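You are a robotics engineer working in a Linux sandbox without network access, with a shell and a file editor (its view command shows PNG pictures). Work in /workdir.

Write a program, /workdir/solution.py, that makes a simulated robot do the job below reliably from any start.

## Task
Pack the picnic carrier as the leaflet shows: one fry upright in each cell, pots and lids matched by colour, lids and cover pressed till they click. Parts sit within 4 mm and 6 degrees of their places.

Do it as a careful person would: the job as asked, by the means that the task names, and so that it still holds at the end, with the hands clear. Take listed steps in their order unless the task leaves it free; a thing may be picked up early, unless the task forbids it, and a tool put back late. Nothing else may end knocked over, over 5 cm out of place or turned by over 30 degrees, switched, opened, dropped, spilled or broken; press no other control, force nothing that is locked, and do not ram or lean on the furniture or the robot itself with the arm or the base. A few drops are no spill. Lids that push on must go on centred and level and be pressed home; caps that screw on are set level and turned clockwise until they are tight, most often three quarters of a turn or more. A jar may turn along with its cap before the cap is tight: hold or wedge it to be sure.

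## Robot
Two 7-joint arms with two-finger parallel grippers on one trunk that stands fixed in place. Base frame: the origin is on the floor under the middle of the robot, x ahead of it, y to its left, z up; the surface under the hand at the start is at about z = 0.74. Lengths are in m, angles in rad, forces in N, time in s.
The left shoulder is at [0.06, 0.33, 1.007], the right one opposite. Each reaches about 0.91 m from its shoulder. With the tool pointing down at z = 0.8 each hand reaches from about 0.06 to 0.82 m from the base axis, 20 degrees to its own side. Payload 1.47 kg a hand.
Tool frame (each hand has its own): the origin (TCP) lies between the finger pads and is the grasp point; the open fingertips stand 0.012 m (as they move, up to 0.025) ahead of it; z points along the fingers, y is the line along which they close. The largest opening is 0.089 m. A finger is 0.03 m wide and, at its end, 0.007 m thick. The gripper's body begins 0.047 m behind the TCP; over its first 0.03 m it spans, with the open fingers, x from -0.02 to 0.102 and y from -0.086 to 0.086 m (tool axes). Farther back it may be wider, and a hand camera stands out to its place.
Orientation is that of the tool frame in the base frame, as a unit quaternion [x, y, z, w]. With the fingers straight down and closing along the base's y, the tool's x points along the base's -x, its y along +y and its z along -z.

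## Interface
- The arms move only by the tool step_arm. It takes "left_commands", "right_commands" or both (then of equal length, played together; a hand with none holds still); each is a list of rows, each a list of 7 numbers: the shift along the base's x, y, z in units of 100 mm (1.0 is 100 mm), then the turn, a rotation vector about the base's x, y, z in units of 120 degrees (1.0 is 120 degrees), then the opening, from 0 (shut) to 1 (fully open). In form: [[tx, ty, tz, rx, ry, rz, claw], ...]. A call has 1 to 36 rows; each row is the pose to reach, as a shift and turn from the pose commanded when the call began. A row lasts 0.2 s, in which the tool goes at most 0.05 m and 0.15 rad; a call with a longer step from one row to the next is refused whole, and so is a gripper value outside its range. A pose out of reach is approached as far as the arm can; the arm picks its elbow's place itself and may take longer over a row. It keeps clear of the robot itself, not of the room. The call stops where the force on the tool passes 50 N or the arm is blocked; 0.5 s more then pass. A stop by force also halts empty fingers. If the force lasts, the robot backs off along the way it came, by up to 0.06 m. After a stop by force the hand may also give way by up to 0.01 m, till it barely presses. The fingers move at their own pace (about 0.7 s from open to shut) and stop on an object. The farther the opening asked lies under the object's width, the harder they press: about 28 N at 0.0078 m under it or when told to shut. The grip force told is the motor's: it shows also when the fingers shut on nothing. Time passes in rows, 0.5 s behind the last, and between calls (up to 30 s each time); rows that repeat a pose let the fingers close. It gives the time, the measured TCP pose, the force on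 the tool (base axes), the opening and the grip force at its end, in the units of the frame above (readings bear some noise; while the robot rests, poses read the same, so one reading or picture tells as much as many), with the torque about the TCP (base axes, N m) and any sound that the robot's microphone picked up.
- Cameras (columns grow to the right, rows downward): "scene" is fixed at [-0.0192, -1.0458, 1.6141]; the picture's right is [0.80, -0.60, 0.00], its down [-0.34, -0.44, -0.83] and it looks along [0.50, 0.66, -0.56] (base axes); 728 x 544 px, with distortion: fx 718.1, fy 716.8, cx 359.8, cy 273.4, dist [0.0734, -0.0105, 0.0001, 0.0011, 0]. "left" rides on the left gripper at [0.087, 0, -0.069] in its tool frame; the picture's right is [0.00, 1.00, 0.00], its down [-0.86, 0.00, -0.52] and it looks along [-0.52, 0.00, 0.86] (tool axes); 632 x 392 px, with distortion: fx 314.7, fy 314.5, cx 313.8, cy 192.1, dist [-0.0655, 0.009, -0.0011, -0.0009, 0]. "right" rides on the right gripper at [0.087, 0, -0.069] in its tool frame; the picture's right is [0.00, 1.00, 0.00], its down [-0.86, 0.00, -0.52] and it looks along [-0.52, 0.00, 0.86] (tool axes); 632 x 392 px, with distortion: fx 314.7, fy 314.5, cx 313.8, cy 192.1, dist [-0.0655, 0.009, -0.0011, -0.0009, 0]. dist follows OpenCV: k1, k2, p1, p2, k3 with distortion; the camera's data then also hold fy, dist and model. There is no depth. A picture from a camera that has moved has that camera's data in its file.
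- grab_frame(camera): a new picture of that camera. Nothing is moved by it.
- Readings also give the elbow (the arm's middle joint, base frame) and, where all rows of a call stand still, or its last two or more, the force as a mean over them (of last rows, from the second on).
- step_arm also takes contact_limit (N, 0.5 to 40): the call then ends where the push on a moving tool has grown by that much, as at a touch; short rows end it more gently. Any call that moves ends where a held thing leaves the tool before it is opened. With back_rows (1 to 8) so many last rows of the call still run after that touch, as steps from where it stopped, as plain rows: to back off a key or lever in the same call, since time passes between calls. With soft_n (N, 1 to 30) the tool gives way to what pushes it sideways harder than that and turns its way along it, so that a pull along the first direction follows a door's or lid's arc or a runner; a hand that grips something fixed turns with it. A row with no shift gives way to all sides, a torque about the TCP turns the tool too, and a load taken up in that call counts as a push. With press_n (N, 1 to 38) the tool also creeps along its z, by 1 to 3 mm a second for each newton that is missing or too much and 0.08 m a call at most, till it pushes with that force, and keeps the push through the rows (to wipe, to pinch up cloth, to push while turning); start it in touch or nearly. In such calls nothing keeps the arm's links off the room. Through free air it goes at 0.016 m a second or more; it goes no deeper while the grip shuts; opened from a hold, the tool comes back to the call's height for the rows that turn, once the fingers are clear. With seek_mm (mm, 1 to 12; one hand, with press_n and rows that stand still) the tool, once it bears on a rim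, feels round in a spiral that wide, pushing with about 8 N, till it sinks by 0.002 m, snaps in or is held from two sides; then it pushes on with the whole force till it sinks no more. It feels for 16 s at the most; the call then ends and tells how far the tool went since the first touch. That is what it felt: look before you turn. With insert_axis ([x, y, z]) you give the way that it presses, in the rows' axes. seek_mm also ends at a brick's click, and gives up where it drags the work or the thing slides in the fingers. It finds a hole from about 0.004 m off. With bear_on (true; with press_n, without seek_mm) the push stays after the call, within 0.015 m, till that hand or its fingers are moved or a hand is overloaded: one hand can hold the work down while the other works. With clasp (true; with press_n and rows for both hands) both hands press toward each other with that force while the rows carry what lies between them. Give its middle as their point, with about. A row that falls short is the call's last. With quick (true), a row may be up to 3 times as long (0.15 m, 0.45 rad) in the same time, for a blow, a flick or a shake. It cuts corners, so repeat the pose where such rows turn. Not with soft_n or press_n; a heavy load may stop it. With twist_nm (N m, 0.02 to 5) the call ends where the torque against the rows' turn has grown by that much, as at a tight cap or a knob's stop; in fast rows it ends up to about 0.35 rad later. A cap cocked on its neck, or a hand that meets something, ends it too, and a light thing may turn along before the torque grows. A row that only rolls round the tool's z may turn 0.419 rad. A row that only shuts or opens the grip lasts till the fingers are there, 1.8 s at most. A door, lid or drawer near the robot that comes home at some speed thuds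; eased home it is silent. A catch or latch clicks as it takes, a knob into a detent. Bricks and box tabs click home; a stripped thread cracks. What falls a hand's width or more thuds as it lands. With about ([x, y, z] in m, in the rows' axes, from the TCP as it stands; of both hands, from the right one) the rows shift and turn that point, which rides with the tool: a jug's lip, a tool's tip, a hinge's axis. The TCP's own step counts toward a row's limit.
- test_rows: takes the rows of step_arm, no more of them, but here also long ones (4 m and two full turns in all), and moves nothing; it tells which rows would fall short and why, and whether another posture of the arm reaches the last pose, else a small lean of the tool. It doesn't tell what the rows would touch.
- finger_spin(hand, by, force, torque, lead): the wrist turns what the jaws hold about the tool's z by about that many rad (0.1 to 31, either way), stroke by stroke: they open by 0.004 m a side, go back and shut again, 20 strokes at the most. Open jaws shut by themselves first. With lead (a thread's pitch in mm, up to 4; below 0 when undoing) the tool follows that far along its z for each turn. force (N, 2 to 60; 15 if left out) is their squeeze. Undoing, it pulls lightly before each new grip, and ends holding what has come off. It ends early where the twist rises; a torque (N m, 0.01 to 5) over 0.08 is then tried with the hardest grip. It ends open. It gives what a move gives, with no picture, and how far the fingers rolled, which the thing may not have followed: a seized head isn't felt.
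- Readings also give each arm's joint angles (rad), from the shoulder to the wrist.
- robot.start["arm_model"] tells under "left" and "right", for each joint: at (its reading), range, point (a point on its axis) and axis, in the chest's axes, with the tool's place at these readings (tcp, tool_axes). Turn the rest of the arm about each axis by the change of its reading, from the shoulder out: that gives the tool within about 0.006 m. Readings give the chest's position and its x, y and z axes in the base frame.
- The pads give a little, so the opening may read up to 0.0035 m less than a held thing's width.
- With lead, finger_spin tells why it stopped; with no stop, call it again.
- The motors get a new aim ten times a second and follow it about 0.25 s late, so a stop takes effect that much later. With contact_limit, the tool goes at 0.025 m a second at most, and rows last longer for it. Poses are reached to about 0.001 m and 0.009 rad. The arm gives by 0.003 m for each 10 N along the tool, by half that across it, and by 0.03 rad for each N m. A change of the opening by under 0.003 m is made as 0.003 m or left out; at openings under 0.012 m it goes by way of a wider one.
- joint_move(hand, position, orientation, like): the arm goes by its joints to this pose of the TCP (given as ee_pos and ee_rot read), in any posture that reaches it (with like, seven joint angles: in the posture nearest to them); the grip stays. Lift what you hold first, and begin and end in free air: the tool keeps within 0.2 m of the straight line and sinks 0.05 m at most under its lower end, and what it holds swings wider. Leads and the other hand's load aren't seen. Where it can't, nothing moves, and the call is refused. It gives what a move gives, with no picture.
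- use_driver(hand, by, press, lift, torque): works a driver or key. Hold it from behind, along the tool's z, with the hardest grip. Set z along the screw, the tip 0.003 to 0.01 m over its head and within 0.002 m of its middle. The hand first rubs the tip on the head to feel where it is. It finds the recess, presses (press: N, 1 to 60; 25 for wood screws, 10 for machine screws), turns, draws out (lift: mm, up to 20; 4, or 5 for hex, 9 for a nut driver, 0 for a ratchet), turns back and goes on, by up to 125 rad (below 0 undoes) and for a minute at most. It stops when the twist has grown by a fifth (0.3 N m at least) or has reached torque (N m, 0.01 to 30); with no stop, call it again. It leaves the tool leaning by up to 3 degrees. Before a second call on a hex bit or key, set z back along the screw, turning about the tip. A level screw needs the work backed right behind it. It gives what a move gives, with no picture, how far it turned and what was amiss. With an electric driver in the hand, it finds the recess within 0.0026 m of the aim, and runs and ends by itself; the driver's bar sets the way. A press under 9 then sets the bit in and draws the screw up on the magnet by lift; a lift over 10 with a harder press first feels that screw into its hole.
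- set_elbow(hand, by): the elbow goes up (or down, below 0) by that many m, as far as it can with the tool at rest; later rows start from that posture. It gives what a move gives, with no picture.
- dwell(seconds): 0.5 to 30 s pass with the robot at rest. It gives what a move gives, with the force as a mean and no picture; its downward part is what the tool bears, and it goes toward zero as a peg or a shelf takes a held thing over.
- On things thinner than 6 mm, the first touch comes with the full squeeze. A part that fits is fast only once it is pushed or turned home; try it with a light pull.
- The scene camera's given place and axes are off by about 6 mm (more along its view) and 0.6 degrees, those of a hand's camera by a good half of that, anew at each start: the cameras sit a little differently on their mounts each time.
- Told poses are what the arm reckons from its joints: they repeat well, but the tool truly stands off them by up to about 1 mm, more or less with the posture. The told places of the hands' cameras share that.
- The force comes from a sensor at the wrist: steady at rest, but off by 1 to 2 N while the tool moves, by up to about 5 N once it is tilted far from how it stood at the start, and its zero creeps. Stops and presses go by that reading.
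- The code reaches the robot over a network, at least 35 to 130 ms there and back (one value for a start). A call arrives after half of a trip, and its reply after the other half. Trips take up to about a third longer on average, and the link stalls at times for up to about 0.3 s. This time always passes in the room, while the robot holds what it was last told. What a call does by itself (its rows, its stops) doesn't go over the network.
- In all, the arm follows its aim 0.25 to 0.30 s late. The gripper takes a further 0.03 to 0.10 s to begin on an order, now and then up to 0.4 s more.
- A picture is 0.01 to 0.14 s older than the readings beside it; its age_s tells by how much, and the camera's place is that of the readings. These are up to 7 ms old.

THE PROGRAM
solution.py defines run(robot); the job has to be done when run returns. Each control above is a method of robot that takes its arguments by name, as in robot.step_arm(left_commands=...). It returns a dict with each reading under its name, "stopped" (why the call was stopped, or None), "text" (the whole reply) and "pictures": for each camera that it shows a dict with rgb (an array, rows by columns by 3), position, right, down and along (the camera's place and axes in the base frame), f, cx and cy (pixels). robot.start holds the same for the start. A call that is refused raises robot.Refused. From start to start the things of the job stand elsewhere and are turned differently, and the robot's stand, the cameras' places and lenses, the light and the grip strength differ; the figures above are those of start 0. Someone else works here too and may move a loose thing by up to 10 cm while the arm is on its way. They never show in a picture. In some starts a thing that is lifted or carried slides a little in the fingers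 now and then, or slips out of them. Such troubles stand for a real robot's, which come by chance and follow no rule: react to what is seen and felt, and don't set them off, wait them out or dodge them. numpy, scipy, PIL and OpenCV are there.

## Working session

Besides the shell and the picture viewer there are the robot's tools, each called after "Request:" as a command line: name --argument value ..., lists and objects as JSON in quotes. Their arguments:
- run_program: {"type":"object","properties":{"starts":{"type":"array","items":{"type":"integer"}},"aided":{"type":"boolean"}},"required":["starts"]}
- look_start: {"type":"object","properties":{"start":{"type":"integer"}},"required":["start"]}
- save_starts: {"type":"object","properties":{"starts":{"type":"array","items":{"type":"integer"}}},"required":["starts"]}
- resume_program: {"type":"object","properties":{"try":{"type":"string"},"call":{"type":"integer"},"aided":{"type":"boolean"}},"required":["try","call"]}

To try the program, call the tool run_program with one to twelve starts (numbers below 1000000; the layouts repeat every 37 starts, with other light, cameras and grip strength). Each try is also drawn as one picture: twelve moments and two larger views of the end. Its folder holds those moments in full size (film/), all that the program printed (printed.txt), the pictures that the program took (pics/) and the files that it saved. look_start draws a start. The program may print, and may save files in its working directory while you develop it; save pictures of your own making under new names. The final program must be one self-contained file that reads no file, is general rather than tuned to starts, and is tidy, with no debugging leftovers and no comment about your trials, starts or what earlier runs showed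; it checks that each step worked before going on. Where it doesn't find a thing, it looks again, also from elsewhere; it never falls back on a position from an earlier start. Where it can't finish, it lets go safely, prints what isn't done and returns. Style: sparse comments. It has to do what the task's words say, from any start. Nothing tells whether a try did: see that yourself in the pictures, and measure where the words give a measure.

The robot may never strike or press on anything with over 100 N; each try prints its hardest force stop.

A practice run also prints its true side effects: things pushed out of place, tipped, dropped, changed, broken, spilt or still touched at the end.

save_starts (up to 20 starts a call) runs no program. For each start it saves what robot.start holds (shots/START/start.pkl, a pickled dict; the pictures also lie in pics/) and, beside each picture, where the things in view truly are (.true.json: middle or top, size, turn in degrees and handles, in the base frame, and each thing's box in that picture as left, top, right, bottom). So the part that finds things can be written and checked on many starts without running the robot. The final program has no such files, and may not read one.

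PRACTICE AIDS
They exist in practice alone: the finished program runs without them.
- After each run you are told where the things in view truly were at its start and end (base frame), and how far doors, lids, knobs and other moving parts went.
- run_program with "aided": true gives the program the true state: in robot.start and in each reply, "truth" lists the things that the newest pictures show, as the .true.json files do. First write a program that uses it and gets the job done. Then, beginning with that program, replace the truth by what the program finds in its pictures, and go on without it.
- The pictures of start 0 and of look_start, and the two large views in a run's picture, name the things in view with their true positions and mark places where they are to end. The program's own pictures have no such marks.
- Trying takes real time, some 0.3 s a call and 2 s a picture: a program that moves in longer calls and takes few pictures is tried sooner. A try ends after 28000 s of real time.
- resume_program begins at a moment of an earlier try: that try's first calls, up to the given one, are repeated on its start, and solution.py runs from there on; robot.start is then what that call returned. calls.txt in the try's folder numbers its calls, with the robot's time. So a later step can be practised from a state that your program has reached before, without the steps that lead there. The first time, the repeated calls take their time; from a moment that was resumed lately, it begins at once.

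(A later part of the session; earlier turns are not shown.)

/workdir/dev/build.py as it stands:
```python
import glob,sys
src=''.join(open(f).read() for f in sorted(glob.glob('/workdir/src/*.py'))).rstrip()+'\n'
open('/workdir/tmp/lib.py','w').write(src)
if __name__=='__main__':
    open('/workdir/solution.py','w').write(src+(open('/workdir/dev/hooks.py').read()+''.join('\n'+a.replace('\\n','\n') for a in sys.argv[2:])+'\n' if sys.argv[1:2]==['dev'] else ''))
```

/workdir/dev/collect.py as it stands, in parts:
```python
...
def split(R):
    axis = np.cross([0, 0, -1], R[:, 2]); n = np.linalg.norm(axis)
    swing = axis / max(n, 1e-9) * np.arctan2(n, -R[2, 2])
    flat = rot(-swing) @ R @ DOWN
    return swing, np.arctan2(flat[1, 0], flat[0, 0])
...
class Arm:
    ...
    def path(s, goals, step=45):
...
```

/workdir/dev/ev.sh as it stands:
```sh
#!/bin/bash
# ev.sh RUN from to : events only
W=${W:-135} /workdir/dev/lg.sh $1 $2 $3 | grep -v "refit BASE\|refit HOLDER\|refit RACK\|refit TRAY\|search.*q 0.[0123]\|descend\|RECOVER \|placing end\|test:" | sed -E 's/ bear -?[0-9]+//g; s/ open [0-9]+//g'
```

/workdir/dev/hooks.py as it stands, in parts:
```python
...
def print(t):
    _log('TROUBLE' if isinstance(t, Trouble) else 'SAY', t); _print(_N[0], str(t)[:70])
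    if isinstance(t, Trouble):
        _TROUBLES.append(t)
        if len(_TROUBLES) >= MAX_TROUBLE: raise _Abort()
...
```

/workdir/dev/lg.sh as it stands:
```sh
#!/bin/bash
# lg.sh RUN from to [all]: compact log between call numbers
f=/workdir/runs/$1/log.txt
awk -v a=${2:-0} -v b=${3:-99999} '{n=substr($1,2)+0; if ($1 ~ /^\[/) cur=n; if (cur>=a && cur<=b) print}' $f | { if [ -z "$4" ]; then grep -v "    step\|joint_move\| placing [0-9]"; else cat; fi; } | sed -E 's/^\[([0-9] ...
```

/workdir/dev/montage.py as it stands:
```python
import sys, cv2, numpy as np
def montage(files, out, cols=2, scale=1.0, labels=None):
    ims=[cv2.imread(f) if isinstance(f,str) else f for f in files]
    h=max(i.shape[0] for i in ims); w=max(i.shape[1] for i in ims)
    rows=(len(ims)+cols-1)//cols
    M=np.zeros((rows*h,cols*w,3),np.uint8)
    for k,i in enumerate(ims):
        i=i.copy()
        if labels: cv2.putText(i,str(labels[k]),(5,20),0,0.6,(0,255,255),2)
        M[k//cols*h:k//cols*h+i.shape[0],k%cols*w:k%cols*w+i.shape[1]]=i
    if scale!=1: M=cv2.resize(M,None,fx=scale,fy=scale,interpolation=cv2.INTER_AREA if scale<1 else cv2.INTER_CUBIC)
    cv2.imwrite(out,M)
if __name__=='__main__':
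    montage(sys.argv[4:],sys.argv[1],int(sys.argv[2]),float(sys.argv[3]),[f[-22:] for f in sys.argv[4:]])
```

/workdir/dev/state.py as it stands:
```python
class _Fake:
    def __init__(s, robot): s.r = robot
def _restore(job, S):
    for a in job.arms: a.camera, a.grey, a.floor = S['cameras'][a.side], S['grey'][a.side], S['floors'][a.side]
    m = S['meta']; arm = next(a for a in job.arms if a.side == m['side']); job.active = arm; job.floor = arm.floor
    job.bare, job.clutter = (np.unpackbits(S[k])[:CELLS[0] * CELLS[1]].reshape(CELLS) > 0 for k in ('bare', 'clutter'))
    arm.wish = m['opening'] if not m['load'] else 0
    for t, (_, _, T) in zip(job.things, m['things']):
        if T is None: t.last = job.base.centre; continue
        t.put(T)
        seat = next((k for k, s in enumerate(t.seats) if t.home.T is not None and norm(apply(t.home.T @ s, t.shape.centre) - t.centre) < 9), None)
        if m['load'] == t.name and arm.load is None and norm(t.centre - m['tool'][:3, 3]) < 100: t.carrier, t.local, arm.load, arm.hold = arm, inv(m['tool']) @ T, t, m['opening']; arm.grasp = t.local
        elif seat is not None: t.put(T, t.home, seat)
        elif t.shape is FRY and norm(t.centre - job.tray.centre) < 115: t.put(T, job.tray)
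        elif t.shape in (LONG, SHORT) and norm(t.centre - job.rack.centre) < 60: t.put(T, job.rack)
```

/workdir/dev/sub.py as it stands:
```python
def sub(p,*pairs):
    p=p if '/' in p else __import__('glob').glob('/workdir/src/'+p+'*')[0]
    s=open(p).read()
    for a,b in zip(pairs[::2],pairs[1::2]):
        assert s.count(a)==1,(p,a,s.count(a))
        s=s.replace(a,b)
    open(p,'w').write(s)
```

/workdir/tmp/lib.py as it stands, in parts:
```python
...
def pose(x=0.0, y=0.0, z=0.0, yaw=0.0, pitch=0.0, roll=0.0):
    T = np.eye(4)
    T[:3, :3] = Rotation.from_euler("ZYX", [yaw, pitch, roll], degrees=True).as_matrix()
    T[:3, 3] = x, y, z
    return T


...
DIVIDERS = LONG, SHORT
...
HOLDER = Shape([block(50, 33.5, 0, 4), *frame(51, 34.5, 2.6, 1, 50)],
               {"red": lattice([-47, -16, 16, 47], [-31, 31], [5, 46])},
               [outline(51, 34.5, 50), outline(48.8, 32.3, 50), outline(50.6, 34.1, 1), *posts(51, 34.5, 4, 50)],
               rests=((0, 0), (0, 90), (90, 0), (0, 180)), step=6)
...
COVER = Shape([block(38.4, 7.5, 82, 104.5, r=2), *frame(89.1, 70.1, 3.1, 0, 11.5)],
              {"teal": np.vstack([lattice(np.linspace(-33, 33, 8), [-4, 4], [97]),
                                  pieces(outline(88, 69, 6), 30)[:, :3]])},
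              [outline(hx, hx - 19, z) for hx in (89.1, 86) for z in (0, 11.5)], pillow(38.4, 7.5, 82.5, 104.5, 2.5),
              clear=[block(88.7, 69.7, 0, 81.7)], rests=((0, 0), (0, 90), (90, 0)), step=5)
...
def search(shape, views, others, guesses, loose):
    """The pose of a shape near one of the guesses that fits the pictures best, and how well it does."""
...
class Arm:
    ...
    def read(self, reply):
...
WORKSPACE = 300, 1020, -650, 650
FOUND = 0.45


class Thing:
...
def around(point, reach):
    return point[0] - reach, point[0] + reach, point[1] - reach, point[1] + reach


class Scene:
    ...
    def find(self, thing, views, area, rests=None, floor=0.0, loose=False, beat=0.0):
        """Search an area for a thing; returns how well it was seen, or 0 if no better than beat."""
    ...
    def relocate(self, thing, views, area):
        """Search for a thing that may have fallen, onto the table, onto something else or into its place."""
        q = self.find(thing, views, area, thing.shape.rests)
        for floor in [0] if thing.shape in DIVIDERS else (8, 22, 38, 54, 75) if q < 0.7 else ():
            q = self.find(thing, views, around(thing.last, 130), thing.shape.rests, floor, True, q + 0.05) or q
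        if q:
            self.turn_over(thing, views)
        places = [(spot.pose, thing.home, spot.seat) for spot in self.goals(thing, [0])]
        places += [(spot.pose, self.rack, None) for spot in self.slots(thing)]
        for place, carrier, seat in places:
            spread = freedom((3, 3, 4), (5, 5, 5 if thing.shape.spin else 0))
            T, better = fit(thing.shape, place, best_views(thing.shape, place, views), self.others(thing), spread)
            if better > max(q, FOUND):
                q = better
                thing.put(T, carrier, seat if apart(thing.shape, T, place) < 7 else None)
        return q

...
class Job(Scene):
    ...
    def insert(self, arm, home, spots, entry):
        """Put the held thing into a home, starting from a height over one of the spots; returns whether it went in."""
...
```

View /workdir/tmp/o.png

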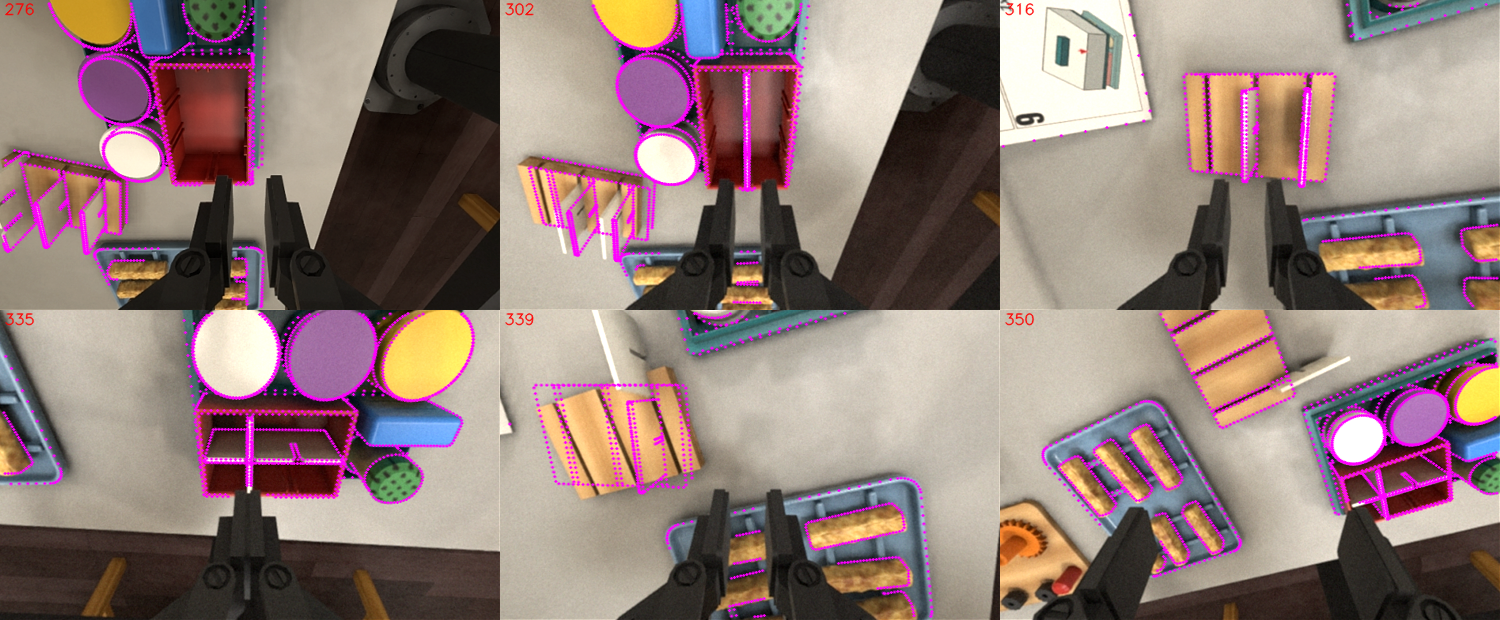

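```bash
cd /workdir; dev/ev.sh 021_start34 1290 2100 | grep -E "INJECT|TROUBLE|RECOVERED|PACKED|FAILED|DRAG" | cut -c1-110 | head -70
```

```text
1457 PACKED fry False
1457 FAILED fry
1469 INJECT fry row 3
1471 TROUBLE the fry left the fingers
1483 RECOVERED (581.4 386.9 750.4 yaw 92.1 tilt 90.0)
1483 DRAG fry (581.4 386.9 750.4 yaw 92.1 tilt 90.0)
1488 TROUBLE no grip on the fry
1499 RECOVERED (475.2 343.0 750.1 yaw 91.1 tilt 91.5)
1530 PACKED fry True
1775 PACKED fry False
1775 FAILED fry
1780 PACKED fry True
1783 PACKED fry True
1804 PACKED fry True
1866 PACKED fry True
1869 PACKED fry True
1878 TROUBLE the fry does not sit right
1889 RECOVERED (554.6 96.0 793.2 yaw 75.2 tilt 82.4)
1889 DRAG fry (554.6 96.0 793.2 yaw 75.2 tilt 82.4)
1893 TROUBLE no grip on the fry
1905 RECOVERED (558.7 83.7 775.5 yaw 84.8 tilt 66.1)
1905 DRAG fry (558.7 83.7 775.5 yaw 84.8 tilt 66.1)
1909 TROUBLE no grip on the fry
1921 RECOVERED (561.5 97.8 757.6 yaw 70.3 tilt 57.2)
1921 DRAG fry (561.5 97.8 757.6 yaw 70.3 tilt 57.2)
1925 TROUBLE no grip on the fry
1936 RECOVERED (584.7 105.9 769.8 yaw 58.5 tilt 60.2)
1936 DRAG fry (584.7 105.9 769.8 yaw 58.5 tilt 60.2)
1940 TROUBLE no grip on the fry
1940 FAILED fry
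1953 INJECT cover row 17
1955 TROUBLE the cover left the fingers
1994 RECOVERED (633.1 40.3 861.5 yaw -8.7 tilt 93.9)
2008 TROUBLE the cover is not where it was
2018 RECOVERED (630.8 44.1 860.6 yaw -8.7 tilt 89.0)
2035 TROUBLE no way to the cover
2056 TROUBLE the cover is not where it was
2066 RECOVERED (635.4 45.1 876.1 yaw -9.0 tilt 97.1)
2080 TROUBLE the cover is not where it was
2080 FAILED cover
```

```bash
cd /workdir && dev/ev.sh 021_start34 1200 1345 | grep -v "placing\|search" | cut -c1-140 | head -50; dev/ev.sh 021_start34 1535 1640 | grep -v "placing\|search" | cut -c1-140 | head -40
```

```text
1201 took w 19.8 q [0.4 0.5 0.4 1.8 -0.2 0.8 0.3]
1205 grip FRY q 0.51 d [0.1 -0.3 1.5] r [0.7 0 0] err [-0.8 0.2 0.4]
1208 grip FRY q 0.50 d [0 0.3 1.9] r [-0.7 0 0] err [-0.9 1.4 1.2]
1210 insert True
1214 inspect fry 1.00 local (32.0 15.7 4.0 yaw -90.6 tilt 0.0) TRUE off [1.7 0 0] yaw 1 tilt 180
1214 PACKED fry True
1214 STRAIGHT True astray False
1214 PACK fry (581.0 530.3 763.3 yaw 88.1 tilt 90.0)
1214 plan left cost 11.4 w 19 pick[3.5 lean 45 slack 299] place[4.5 lean -45 slack 102 seat 2 drop 8]
1219 refit FRY q 0.56 d [-0.3 -0.8 0] err [-1.7 -0.7 1.2]
1219 plan left cost 11.4 w 19 pick[3.5 lean 45 slack 300] place[4.6 lean -45 slack 102 seat 2 drop 8]
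1223 took w 19.2 q [-0.4 0.4 0 2.2 2.1 0.4 -2.5]
1224 INJECT fry row 15
1226 TROUBLE the fry left the fingers
1237 refit SHORT q 0.78 d [0.4 0.7 0] err [0.4 -0.4 1.7]
1237 RECOVERED (571.9 192.2 750.7 yaw 133.5 tilt 90.0)
1237 plan left cost 7.7 w 19 pick[1.4 lean -30 slack 87] place[4.0 lean 60 slack 243 seat None drop 0.
1242 refit FRY q 0.57 d [-2.3 -1.5 0] r [0 0 -0.5] err [-0.9 -2.1 1.7]
1242 refit FRY q 0.56 d [-0.2 -0.1 0] err [-1 -2.3 1.7]
1242 plan left cost 7.3 w 19 pick[1.0 lean -30 slack 88] place[4.0 lean 60 slack 348 seat None drop 0.0
1246 took w 19.8 q [0 0.8 0.1 1.4 0.3 1.3 0.6]
1251 plan left cost 2.7 w 19 pick[0.0 lean -0 slack 274] place[0.9 lean 0 slack 113 seat 3 drop 0]
1258 plan left cost 2.7 w 19 pick[0.1 lean 0 slack 275] place[0.8 lean 0 slack 116 seat 2 drop 0]
1262 took w 18.2 q [0 0.2 0.1 2.3 0 0.7 -0.7]
1266 grip FRY q 0.49 d [0 -0.2 -0.1] r [0.4 0 0] err [-0.5 0.5 -1.3]
1268 insert False
1272 plan left cost 2.6 w 19 pick[0.0 lean 0 slack 160] place[0.8 lean 0 slack 116 seat 2 drop 0]
1277 plan left cost 2.6 w 19 pick[0.0 lean -0 slack 161] place[0.8 lean 0 slack 116 seat 2 drop 0]
1281 took w 18.2 q [0.4 0.5 0.3 1.8 -0.2 0.8 0]
1285 grip FRY q 0.53 d [0 -0.1 0.7] err [-1.9 0.6 -1.2]
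1288 grip FRY q 0.47 d [0 -0.1 -0.2] err [-2.1 0.5 -2]
1290 insert False
1293 plan left cost 2.6 w 19 pick[0.0 lean 0 slack 160] place[0.8 lean 0 slack 116 seat 2 drop 0]
1298 plan left cost 2.6 w 19 pick[0.0 lean 0 slack 159] place[0.8 lean 0 slack 116 seat 2 drop 0]
1302 took w 18.2 q [0.4 0.5 0.3 1.8 -0.2 0.8 0]
1306 grip FRY q 0.56 d [0 -0.2 2] r [0.5 0 0] err [-0.3 0.8 0.3]
1309 grip FRY q 0.55 d [0 -0.2 -0.7] r [0.5 0 0] err [0.4 0.8 -2]
1311 insert False
1315 plan left cost 2.6 w 19 pick[0.0 lean 0 slack 160] place[0.8 lean 0 slack 115 seat 2 drop 0]
1320 plan left cost 2.6 w 19 pick[0.0 lean 0 slack 161] place[0.8 lean 0 slack 115 seat 2 drop 0]
1324 took w 18.2 q [0.4 0.5 0.3 1.8 -0.2 0.8 0]
1328 grip FRY q 0.52 d [0 -0.3 -0.1] r [0.8 0 0] err [-1.6 0.7 -1.1]
1330 insert False
1334 plan left cost 2.6 w 19 pick[0.0 lean 0 slack 160] place[0.8 lean -0 slack 115 seat 2 drop 0]
1339 plan left cost 2.6 w 19 pick[0.0 lean -0 slack 159] place[0.8 lean -0 slack 115 seat 2 drop 0]
1343 took w 18.2 q [0.4 0.5 0.3 1.8 -0.2 0.8 0]
1536 refit FRY q 0.63 d [-2 -0.9 0] r [0 0 -0.3] err [-1 -1.9 1.3]
1536 plan left cost 9.8 w 19 pick[2.3 lean 45 slack 324] place[4.5 lean -45 slack 77 seat 2 drop 8]
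1540 took w 19.8 q [-0.2 0.4 -0.1 2.2 2.6 0.3 -2.7]
1545 grip FRY q 0.59 d [-0.6 -0.3 -0.6] r [0.4 0 -0.4] err [-2.1 0.1 -2.4]
1548 insert False
1551 plan left cost 2.8 w 19 pick[0.0 lean -0 slack 65] place[1.1 lean 0 slack 115 seat 2 drop 0]
1560 plan left cost 2.6 w 19 pick[0.0 lean 0 slack 68] place[0.8 lean 0 slack 115 seat 2 drop 0]
1564 took w 18.2 q [0.4 0.8 0.4 1.3 -0.3 1.1 0]
1568 grip FRY q 0.58 d [0 -0.3 -0.5] r [0.7 0 0] err [-1.2 0.7 -1.4]
1570 insert False
1574 plan left cost 2.6 w 19 pick[0.0 lean 0 slack 65] place[0.8 lean 0 slack 116 seat 2 drop 0]
1579 plan left cost 2.6 w 19 pick[0.0 lean -0 slack 65] place[0.8 lean 0 slack 116 seat 2 drop 0]
1583 took w 18.2 q [0.4 0.8 0.3 1.3 -0.3 1.1 0]
1587 grip FRY q 0.55 d [0 -0.1 -1.4] err [-1 0.6 -2.4]
1590 grip FRY q 0.49 d [0 0 -1.4] err [-1.4 0.9 -2.9]
1592 insert False
1596 plan left cost 2.6 w 19 pick[0.0 lean 0 slack 65] place[0.8 lean 0 slack 115 seat 2 drop 0]
1601 plan left cost 2.6 w 19 pick[0.0 lean -0 slack 66] place[0.8 lean 0 slack 115 seat 2 drop 0]
1605 took w 18.2 q [0.4 0.8 0.3 1.3 -0.3 1.1 0]
1609 grip FRY q 0.55 d [0 -0.2 -1.3] r [0.6 0 0] err [-1.8 0.3 -2.2]
1611 insert False
1614 plan left cost 2.6 w 19 pick[0.0 lean 0 slack 65] place[0.8 lean -0 slack 116 seat 2 drop 0]
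1619 plan left cost 2.6 w 19 pick[0.0 lean 0 slack 65] place[0.8 lean -0 slack 116 seat 2 drop 0]
1623 took w 18.2 q [0.5 0.8 0.3 1.3 -0.3 1.1 0]
1627 grip FRY q 0.52 d [0 -0.4 -0.6] r [0.8 0 0] err [-1.7 0.8 -1.5]
1629 insert False
1632 plan left cost 2.6 w 19 pick[0.0 lean 0 slack 65] place[0.8 lean -0 slack 116 seat 2 drop 0]
1637 plan left cost 2.6 w 19 pick[0.0 lean 0 slack 65] place[0.8 lean 0 slack 116 seat 2 drop 0]
```

```bash
cd /workdir && dev/ev.sh 021_start34 900 1200 | grep -E "INJECT|TROUBLE|RECOVERED|PACKED|FAILED|DRAG|inspect" | cut -c1-130 | tail -22; python dev/rl.py 021_start34 3 500 1140:a 1214:a 1234:a 1306:a 1889:a 1994:a
```

```text
908 RECOVERED (661.0 208.4 745.0 yaw 109.1 tilt 90.8)
908 DRAG short divider (661.0 208.4 745.0 yaw 109.1 tilt 90.8)
912 TROUBLE no grip on the short divider
923 RECOVERED (607.9 294.1 747.9 yaw 113.2 tilt 2.2)
949 inspect short divider 1.00 local (16.6 0.2 4.0 yaw -90.1 tilt 0.0) TRUE off [-0.5 -0.6 0] yaw 0 tilt 0
949 PACKED short divider True
969 inspect fry 1.00 local (0.2 -18.4 4.0 yaw -89.1 tilt 0.0) TRUE off [0.3 1.5 0] yaw 1 tilt 180
969 PACKED fry True
980 INJECT fry row 20
982 TROUBLE the fry left the fingers
996 RECOVERED (549.3 105.7 752.3 yaw 159.8 tilt 2.6)
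999 inspect fry 1.00 local (36.5 -18.2 5.0 yaw -92.3 tilt 0.0) TRUE off [-3.8 3.1 0] yaw 0 tilt 180
999 PACKED fry True
1017 inspect fry 1.00 local (-1.2 16.5 4.0 yaw -173.9 tilt 0.0) TRUE off [1.6 -0.5 0] yaw 3 tilt 180
1017 PACKED fry True
1036 inspect fry 1.00 local (0.0 15.3 4.0 yaw 178.7 tilt 0.0) TRUE off [0.6 1.5 0] yaw -3 tilt 180
1036 PACKED fry True
1046 TROUBLE the fry left the fingers
1057 RECOVERED (506.8 328.8 748.3 yaw 85.3 tilt 75.3)
```

View /workdir/tmp/o.png

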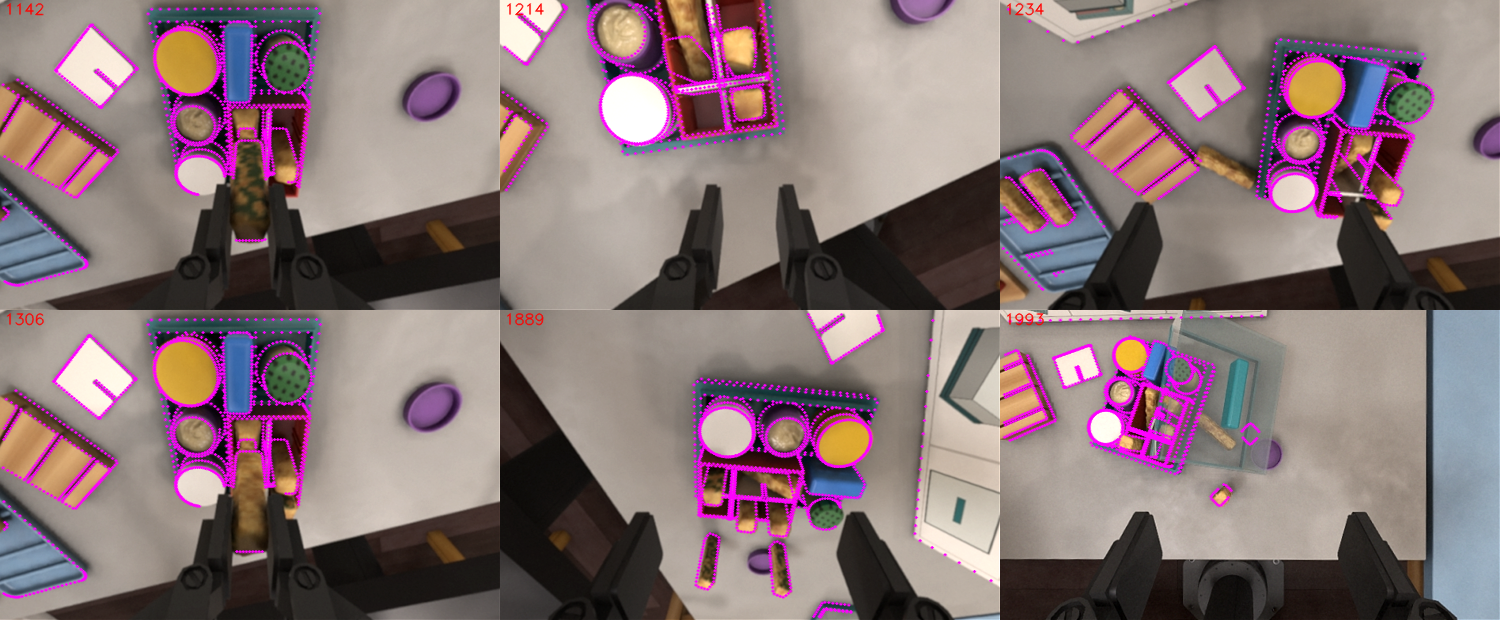

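```bash
cd /workdir && cat > dev/slips.py <<'E'
import glob,re,sys,numpy as np
for f in sorted(g for p in sys.argv[1:] for g in glob.glob('/workdir/runs/%s*/log.txt'%p)):
    pos=took=None; inj=False; L=open(f).read().split('\n')
    for k,l in enumerate(L):
        m=re.search(r'step . \d+ \[\s*(\S+)\s+(\S+)\s+(\S+?)\s*\]',l)
        if m: pos=np.array(m.groups(),float)
        if 'took w' in l: took=pos; inj=False
        if 'INJECT' in l: inj=True
        if 'left the fingers' in l and not inj:
            r=next((x for x in L[k:] if 'RECOVERED' in x),'')
            print(f[14:-8],l.split()[0][1:],l.split('the ')[1][:14],'moved',(pos-took).round().astype(int),r.split('RECOVERED')[-1][:48])
E
python dev/slips.py 01[5-9] 02[0-3] 030
```

```text
016_start34 179 purple lid lef moved [ 54 139  43]  (540.6 -69.6 751.8 yaw 0.9 tilt 180.0) 15.9s
016_start34 443 short divider  moved [ 0  0 24]  (661.8 268.7 746.7 yaw -75.0 tilt 0.4) 40.6s
016_start5 245 holder left  moved [  9 -76  63]  (473.1 144.6 741.0 yaw 70.0 tilt 0.0) 24.8s
017_start0 336 short divider  moved [ 0  0 17]  (651.2 191.1 746.0 yaw -103.8 tilt 0.3) 17.2s
017_start0 474 fry left  moved [-12 -72  55]  (658.8 351.7 766.9 yaw 135.9 tilt 76.5) 15.0s
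017_start22 565 fry left  moved [ 0 29 37]  (580.4 -142.5 741.2 yaw 9.0 tilt 0.0) 14.0s
021_start26 128 yellow pot lef moved [11 72 46]  (589.6 -94.1 740.7 yaw -0.1 tilt 0.0) 16.6s
021_start34 1046 fry left  moved [ -12 -148   64]  (506.8 328.8 748.3 yaw 85.3 tilt 75.3) 17.7s
021_start8 870 fry left  moved [ 0  0 15]  (555.3 38.8 750.8 yaw -168.3 tilt 0.8) 16.8s
022_start121 236 ice pack left  moved [ 26 -92  67]  (565.7 276.7 739.7 yaw -1.0 tilt 0.0) 15.6s
022_start121 462 fry left  moved [-11 -27  40]  (779.2 385.9 760.7 yaw 111.7 tilt 91.3) 21.9s
022_start128 199 white lid left moved [ 74 248  52]  (627.5 -104.2 740.1 yaw 0.1 tilt 0.0) 18.3s
022_start128 356 long divider l moved [-39 -89  61]  (682.7 146.4 761.0 yaw -145.0 tilt 90.4) 29.4s
030_start148 132 yellow pot lef moved [ 86 100  60]  (555.5 -40.8 740.3 yaw 0.3 tilt 0.0) 17.1s
030_start152 467 fry left  moved [-44 -61  62]  (792.5 245.0 748.0 yaw 1.6 tilt 77.8) 22.4s
030_start176 248 holder left  moved [ 14 -71  46]  (589.6 39.3 739.8 yaw 61.5 tilt 0.0) 17.6s
030_start181 372 fry left  moved [  30 -476  113]  (804.5 -14.8 750.3 yaw 154.8 tilt 90.0) 20.9s
```

```bash
cd /workdir && python - <<'E'
import sys; sys.path.insert(0,'dev')
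from sub import sub
sub('50','''FOUND = 0.45
''','''FOUND = 0.45
LEANS = [pose(pitch=tilt) @ pose(yaw=yaw) for tilt in (13, 26, 39) for yaw in (0, 45, 90, 135)]
''',
'''        for floor in [0] if thing.shape in DIVIDERS else (8, 22, 38, 54, 75) if q < 0.7 else ():
            q = self.find(thing, views, around(thing.last, 130), thing.shape.rests, floor, True, q + 0.05) or q
''','''        stances = thing.shape.rests + LEANS * (thing.shape in (HOLDER, COVER))
        for floor in [0] if thing.shape in DIVIDERS else (8, 22, 38, 54, 75) if q < 0.7 else ():
            q = self.find(thing, views, around(thing.last, 130), stances, floor, True, q + 0.05) or q
''')
E
python dev/build.py dev; time python dev/cases.py 021 cover; python dev/cases.py 021 holder; dev/lg.sh 021_start34 1955 1995 | grep search | cut -c1-100
```

```text
021_start34:1966 cover q 0.64 (626.6 -7.0 776.2 yaw -9.1 tilt 28.8)   42s
021_start8:358 holder q 0.81 (586.2 53.1 757.6 yaw -168.2 tilt 20.6)  | err 0.8 tilt 21 47s
1966 search FRY 3 1 q 0.12 (472.5 -95.4 751.9 yaw 164.0 tilt 90.0)
1966 search FRY 3 1 q 0.05 (600.6 -4.6 742.4 yaw 43.3 tilt 0.0)
1966 search COVER 3 3 q 0.16 (620.6 -47.8 742.4 yaw 164.5 tilt 0.0)
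1966 search COVER 3 3 q 0.25 (619.1 -56.1 761.6 yaw -9.0 tilt 4.5)
1966 search COVER 3 3 q 0.31 (619.0 -54.9 764.9 yaw 171.0 tilt 1.9)
1966 search COVER 3 3 q 0.29 (632.7 38.6 852.4 yaw -8.9 tilt 87.3)
1966 search COVER 3 3 q 0.34 (634.0 40.8 875.7 yaw -9.5 tilt 100.7)
1966 search COVER 3 3 q 0.13 (619.8 82.1 905.7 yaw -87.3 tilt 88.7)
1994 search FRY 8 1 q 0.21 (492.9 -47.6 742.4 yaw 17.7 tilt 0.0)
1994 search COVER 8 3 q 0.26 (619.9 -46.8 742.4 yaw 171.9 tilt 0.0)
1994 search COVER 8 3 q 0.30 (621.0 -40.3 753.8 yaw 171.2 tilt 8.4)
1994 search COVER 8 3 q 0.32 (621.6 -39.3 766.1 yaw -8.9 tilt 6.1)
1994 search COVER 8 3 q 0.42 (633.1 40.3 861.5 yaw -8.7 tilt 93.9)
1994 search COVER 8 3 q 0.44 (632.2 40.5 864.1 yaw -8.7 tilt 94.3)
1994 search COVER 8 3 q 0.38 (633.5 53.0 890.1 yaw -8.9 tilt 92.1)
real	0m42.564s
user	1m3.791s
sys	0m0.319s
```

```bash
cd /workdir && dev/lg.sh 030_start153 490 536 all | grep -v "placing\|refit" | cut -c1-110 | tail -42 | head -32
```

```text
503 PACK fry (505.1 -3.4 749.6 yaw 110.4 tilt 0.0)
504 step l 6 [455.3 29.3 879.3] F [0.5, -0.5, -0.2] w 0.0248 q [0.9 0 -0.2 2.4 0 0.3 0] 
506 inspect fry 1.00 local (0.5 -16.1 4.0 yaw -87.6 tilt 0.0) 
506 PACKED fry True
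506 STRAIGHT True astray False
506 PACK cover (683.5 -360.4 740.0 yaw 95.1 tilt 0.0)
506 plan right cost 2.9 w 16 pick[0.2 lean -0 bear 98 slack 93 open 30] place[0.1 lean 0 bear -18 slack 129 op
507 step l 24 [329.7 400.2 1059.9] F [0.0, -0.7, -0.4] w 0.0248 q [0.4 -0.8 -0.4 2.4 -0.3 1.5 0.1] 
508 joint_move l 0 [317.3 382.3 1046.3] F [0.2, -0.6, -0.5] w 0.0248 q [-0.2 -0.7 0 2.4 0 1.5 -0.2] 
510 step r 22 [683.8 -360.5 984.1] F [-0.1, 0.3, 0.2] w 0.0308 q [0.1 0.6 -0.2 1.2 0.1 1.4 -1.8] 
512 plan right cost 2.1 w 16 pick[0.0 lean -0 bear 98 slack 93 open 30] place[0.3 lean 0 bear -18 slack 129 op
514 step r 7 [683.2 -360.9 881.7] F [-0.2, 0.4, 0.0] w 0.0308 q [0.1 0.6 -0.2 1.4 0.2 1.1 -1.8] 
515 step r 11 [682.9 -360.6 853.5] F [0.1, 0.3, 0.0] w 0.0308 q [0.1 0.6 -0.2 1.5 0.2 1 -1.8] 
515 descend short 0.3
516 step r 2 [682.9 -360.6 853.7] F [-0.2, 0.1, 0.9] w 0.0159 q [0.1 0.6 -0.2 1.5 0.2 1 -1.8] 
516 took w 15.9 q [0.1 0.6 -0.2 1.5 0.2 1 -1.8]
517 step r 5 [682.5 -360.9 869.3] F [-0.1, 0.4, -2.2] w 0.0159 q [0.1 0.6 -0.2 1.5 0.2 1.1 -1.8] 
518 step r 22 [529.3 17.9 951] F [0.3, -0.2, -1.7] w 0.0159 q [0.9 0.4 -0.3 1.6 0.1 1.2 0.2] 
519 step r 3 [529.1 18.1 951.1] F [0.1, 0.3, -1.7] w 0.0159 q [0.9 0.4 -0.3 1.6 0.1 1.2 0.2] 
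521 grip COVER q 0.77 d [0 0.1 -0.2] 
522 step r 17 [528.7 18.1 888.4] F [0.0, 0.1, -2.1] w 0.0159 q [0.8 0.5 -0.2 1.7 0.1 1 0.2] 
522 descend short -0.2
524 grip COVER q 0.66 d [0.2 0.2 0] 
524 grip COVER q 0.68 d [1.1 0.1 0.1] r [0 0.4 0.1] 
525 step r 10 [528.7 18 871.3] F [0.0, 0.1, -1.2] w 0.0159 q [0.8 0.5 -0.2 1.7 0.1 1 0.2] stopped in row 10 (r
525 descend short 2.6
526 step r 2 [528.7 18 871.4] F [0.0, 0.0, 0.2] w 0.0256 q [0.8 0.5 -0.2 1.7 0.1 1 0.2] 
526 insert True
527 step r 5 [529.1 18.2 897.2] F [0.1, 0.0, 0.4] w 0.0256 q [0.8 0.5 -0.2 1.7 0.1 1 0.2] 
528 step r 2 [529.1 18.2 897.2] F [-0.1, 0.0, 0.4] w 0.0 q [0.8 0.5 -0.2 1.7 0.1 1 0.2] 
529 step r 22 [530.1 18.5 886.7] F [-0.1, -0.1, 0.8] w 0.0 q [0.8 0.5 -0.2 1.7 0.1 1 0.2] stopped in row 16 (r
529 descend short 28.3
```

```bash
cd /workdir && cat > tmp/cov.py <<'E'
_lift2 = Job.lift; _SEQ = list(SEQ)
def lift(s, thing):
    spot = _lift2(s, thing); thing.carrier._left = _SEQ.pop(0) if _SEQ else None
    return spot
Job.lift = lift
E
python dev/res.py 030_start153 512 'MAX_TROUBLE=12; SEQ=[17]' tmp/cov.py 'def AFTER(s): s.fries = []'; sed -n 511,512p runs/030_start153/calls.txt
```

```text
resume at call 511 right None
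511 970.1 s dwell
512 970.1 s grab_frame
```

Request:
resume_program --try "030_start153" --call 511 --aided true

```text
start 153: the program ran to its end; ended at 3076 s after 685 calls; force stops 0; side effects: none; picture: runs/031_start153/film.png
truly, at the start (base frame, m): carrier base middle [0.523, 0.013, 0.754], turned 19.0 degrees; mayonnaise pot middle [0.646, -0.154, 0.761], turned -72.0 degrees; horseradish pot middle [0.557, -0.277, 0.761], turned -35.0 degrees; mustard pot middle [0.58, -0.172, 0.761], turned -94.0 degrees; ice pack middle [0.459, 0.31, 0.771], turned 1.0 degrees; parmesan shaker middle [0.671, 0.012, 0.773], turned -22.0 degrees; fry holder middle [0.455, 0.178, 0.765], turned -94.0 degrees; long divider middle [0.648, 0.201, 0.771], turned -92.0 degrees; short divider middle [0.608, 0.203, 0.771], turned -92.0 degrees; short divider middle [0.568, 0.204, 0.771], turned -92.0 degrees; zucchini fry middle [0.643, 0.41, 0.762], turned -94.0 degrees; zucchini fry middle [0.638, 0.369, 0.762], turned -101.0 degrees; zucchini fry middle [0.631, 0.319, 0.762], turned -95.0 degrees; zucchini fry middle [0.751, 0.399, 0.762], turned -99.0 degrees; zucchini fry middle [0.744, 0.35, 0.762], turned -93.0 degrees; zucchini fry middle [0.739, 0.307, 0.762], turned -97.0 degrees
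truly, at the end (base frame, m): carrier base middle [0.529, 0.019, 0.754], turned 19.0 degrees; mayonnaise pot middle [0.465, 0.036, 0.767], turned -53.0 degrees; mustard pot middle [0.569, 0.071, 0.767], turned -75.0 degrees; ice pack middle [0.582, 0.034, 0.777], turned 19.0 degrees; parmesan shaker middle [0.593, -0.002, 0.779], turned -18.0 degrees; fry holder middle [0.51, -0.016, 0.771], turned -161.0 degrees; long divider middle [0.51, -0.016, 0.775], turned 18.0 degrees; short divider middle [0.494, -0.021, 0.775], turned 108.0 degrees; short divider middle [0.525, -0.011, 0.775], turned -72.0 degrees; zucchini fry middle [0.484, -0.043, 0.788], turned 106.0 degrees; zucchini fry middle [0.504, -0.002, 0.788], turned -161.0 degrees; zucchini fry middle [0.514, -0.032, 0.788], turned -161.0 degrees; zucchini fry middle [0.545, -0.021, 0.788], turned -72.0 degrees; zucchini fry middle [0.474, -0.01, 0.788], turned 106.0 degrees; zucchini fry middle [0.541, 0.008, 0.788], turned -55.0 degrees; white pot lid middle [0.465, 0.036, 0.786], turned -125.0 degrees
521 the cover left the fingers
579 the cover does not sit right
643 the cover is not where it was
699 the cover does not sit right
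762 the cover does not sit right
824 the cover does not sit right
887 the cover does not sit right
948 the cover does not sit right
1010 the cover does not sit right
1072 the cover does not sit right
1134 the cover does not sit right
1196 the cover does not sit right
```

```bash
cd /workdir && W=150 dev/ev.sh 031_start153 500 900 | grep -v "placing\|search" | head -50
```

```text
511 DRAWN base (528.8 17.9 739.7 yaw 18.7 tilt 0.0)
511 STRAIGHT True astray False
511 STRAIGHT True astray False
511 STRAIGHT True astray False
511 STRAIGHT True astray False
511 STRAIGHT True astray False
511 STRAIGHT True astray False
511 PACK cover (683.5 -360.4 740.0 yaw 95.1 tilt 0.0)
511 plan right cost 2.1 w 16 pick[0.0 lean -0 slack 93] place[0.3 lean 0 slack 129 seat 0 drop 2]
514 refit COVER q 0.59 d [-0.3 -0.2 0] 
514 refit COVER q 0.59 d [0 0.1 0] 
514 plan right cost 2.1 w 16 pick[0.0 lean -0 slack 93] place[0.3 lean 0 slack 129 seat 0 drop 2]
518 took w 15.9 q [0.1 0.6 -0.2 1.5 0.2 1 -1.8]
519 INJECT cover row 17
521 TROUBLE the cover left the fingers
570 RECOVERED (528.4 18.7 757.7 yaw 19.0 tilt 0.6)
575 press 24 proud -27.4 clicks [0, 0]
579 press 34 proud -35.2 clicks [0, 0]
579 TROUBLE the cover does not sit right
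629 RECOVERED (598.1 -18.0 809.3 yaw 19.1 tilt 83.3)
629 plan right cost 9.1 w 77 pick[3.2 lean -53 slack 84] place[1.1 lean 30 slack 80 seat 0 drop 2]
643 refit COVER q 0.00 d [-2.1 8.3 0.9] r [-2 -4 -0.2] 
643 refit COVER q 0.00 d [-3.8 1.2 4.8] r [10.8 2.2 1.4] 
643 TROUBLE the cover is not where it was
690 RECOVERED (529.7 17.8 757.6 yaw 18.6 tilt 1.4)
695 press 24 proud -27.4 clicks [0, 0]
699 press 34 proud -35.6 clicks [0, 0]
699 TROUBLE the cover does not sit right
753 RECOVERED (528.6 19.2 754.5 yaw 18.6 tilt 1.2)
758 press 24 proud -26.8 clicks [0, 0]
762 press 34 proud -33.7 clicks [0, 0]
762 TROUBLE the cover does not sit right
815 RECOVERED (528.9 19.3 754.3 yaw 18.6 tilt 1.3)
820 press 24 proud -27.6 clicks [0, 0]
824 press 34 proud -34.0 clicks [0, 0]
824 TROUBLE the cover does not sit right
878 RECOVERED (528.8 19.0 754.9 yaw 16.8 tilt 1.0)
883 press 24 proud -27.1 clicks [0, 0]
887 press 34 proud -34.6 clicks [0, 0]
887 TROUBLE the cover does not sit right
```

```bash
cd /workdir && W=150 dev/lg.sh 031_start153 519 580 all | grep -v "placing\|joint_move" | grep "search\|INJ\|52[01] step\|57[1-9] step\|refit" | head -40; python dev/rl.py 031_start153 3 500 526:a 529:a 532:a 558:a 567:a 570:f
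```

```text
519 INJECT cover row 17
520 step r 20 [543.5 -18 951.8] F [0.5, 0.1, 0.1] w 0.0256 q [0.8 0.4 -0.3 1.6 0.1 1.2 0] 
521 step r 2 [543.5 -18.2 951.4] F [0.1, 0.2, 0.0] w 0.0 q [0.8 0.4 -0.3 1.6 0.1 1.2 0] 
532 refit BASE q 0.75 d [0.5 0.3 -0.1] err [0.3 -0.8 0.3]
532 search COVER 3 8 q 0.03 (671.2 100.9 829.5 yaw -123.5 tilt 90.0)
532 search COVER 3 32 q 0.10 (648.4 -43.4 826.3 yaw 125.9 tilt 74.2)
532 search COVER 3 32 q 0.15 (594.2 113.8 846.2 yaw -122.9 tilt 87.8)
532 search COVER 3 32 q 0.17 (704.5 76.9 883.7 yaw 48.7 tilt 99.8)
532 search COVER 3 32 q 0.21 (546.5 5.5 857.2 yaw 18.5 tilt 85.6)
532 search COVER 3 32 q 0.15 (546.1 1.3 879.0 yaw 16.0 tilt 93.3)
561 refit BASE q 0.76 d [-0.2 0.3 -0.1] err [0.1 -0.5 0.3]
561 refit RACK q 0.86 d [0.2 0.4 0] 
561 search COVER 8 8 q 0.24 (662.5 -257.5 810.6 yaw 22.6 tilt 90.0)
561 search COVER 8 32 q 0.16 (522.1 24.7 819.6 yaw 36.6 tilt 92.5)
561 search COVER 8 32 q 0.15 (526.5 35.8 808.7 yaw -161.5 tilt 45.9)
561 search COVER 8 32 q 0.13 (532.0 38.2 827.9 yaw -160.9 tilt 48.3)
561 search COVER 8 32 q 0.12 (515.0 33.2 839.3 yaw -161.1 tilt 49.0)
561 search COVER 8 32 q 0.09 (513.5 5.9 891.7 yaw -162.5 tilt 96.7)
570 search COVER 3 8 q 0.13 (694.2 -103.4 810.5 yaw -73.5 tilt 90.0)
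570 search COVER 3 32 q 0.21 (637.8 -58.6 834.7 yaw -19.9 tilt 102.0)
570 search COVER 3 32 q 0.44 (654.2 -26.9 826.9 yaw 7.2 tilt 82.4)
570 search COVER 3 32 q 0.41 (653.8 -47.8 838.5 yaw 1.2 tilt 85.0)
570 search COVER 3 32 q 0.31 (655.1 -65.9 849.5 yaw 9.1 tilt 82.6)
570 search COVER 3 32 q 0.20 (699.5 -136.2 850.2 yaw -115.2 tilt 26.0)
571 step r 22 [529.4 19.2 900] F [0.4, -0.3, 0.1] w 0.0888 q [0.9 0.5 -0.3 1.6 0.1 1.1 1.5] 
572 step r 3 [528.5 21 899.8] F [0.1, -0.1, 0.3] w 0.0888 q [0.9 0.5 -0.3 1.6 0.1 1.1 1.5] 
573 step r 2 [528.5 21 899.7] F [0.0, 0.0, 0.3] w 0.0 q [0.9 0.5 -0.3 1.6 0.1 1.1 1.5] 
574 step r 23 [529.6 19.9 859.3] F [0.1, 0.4, 0.0] w 0.0 q [0.8 0.5 -0.2 1.7 0.1 1 1.5] 
575 step r 7 [528.2 20.2 899.9] F [-0.2, 0.3, -0.2] w 0.0 q [0.9 0.5 -0.3 1.6 0.1 1.1 1.5] 
576 step r 2 [528.2 20.2 899.8] F [0.0, 0.4, -0.3] w 0.0 q [0.9 0.5 -0.3 1.6 0.1 1.1 1.5] 
577 step r 22 [529.3 19.9 857.3] F [0.3, 0.2, -0.1] w 0.0 q [0.9 0.5 -0.3 1.7 0.2 1 1.5] 
578 step r 6 [528.4 20.6 851.5] F [0.1, 0.0, 2.6] w 0.0 q [0.9 0.5 -0.3 1.7 0.2 1 1.5] 
579 step r 7 [528.9 19.9 899] F [0.1, 0.1, -0.2] w 0.0 q [0.9 0.5 -0.3 1.6 0.1 1.1 1.5] 
```

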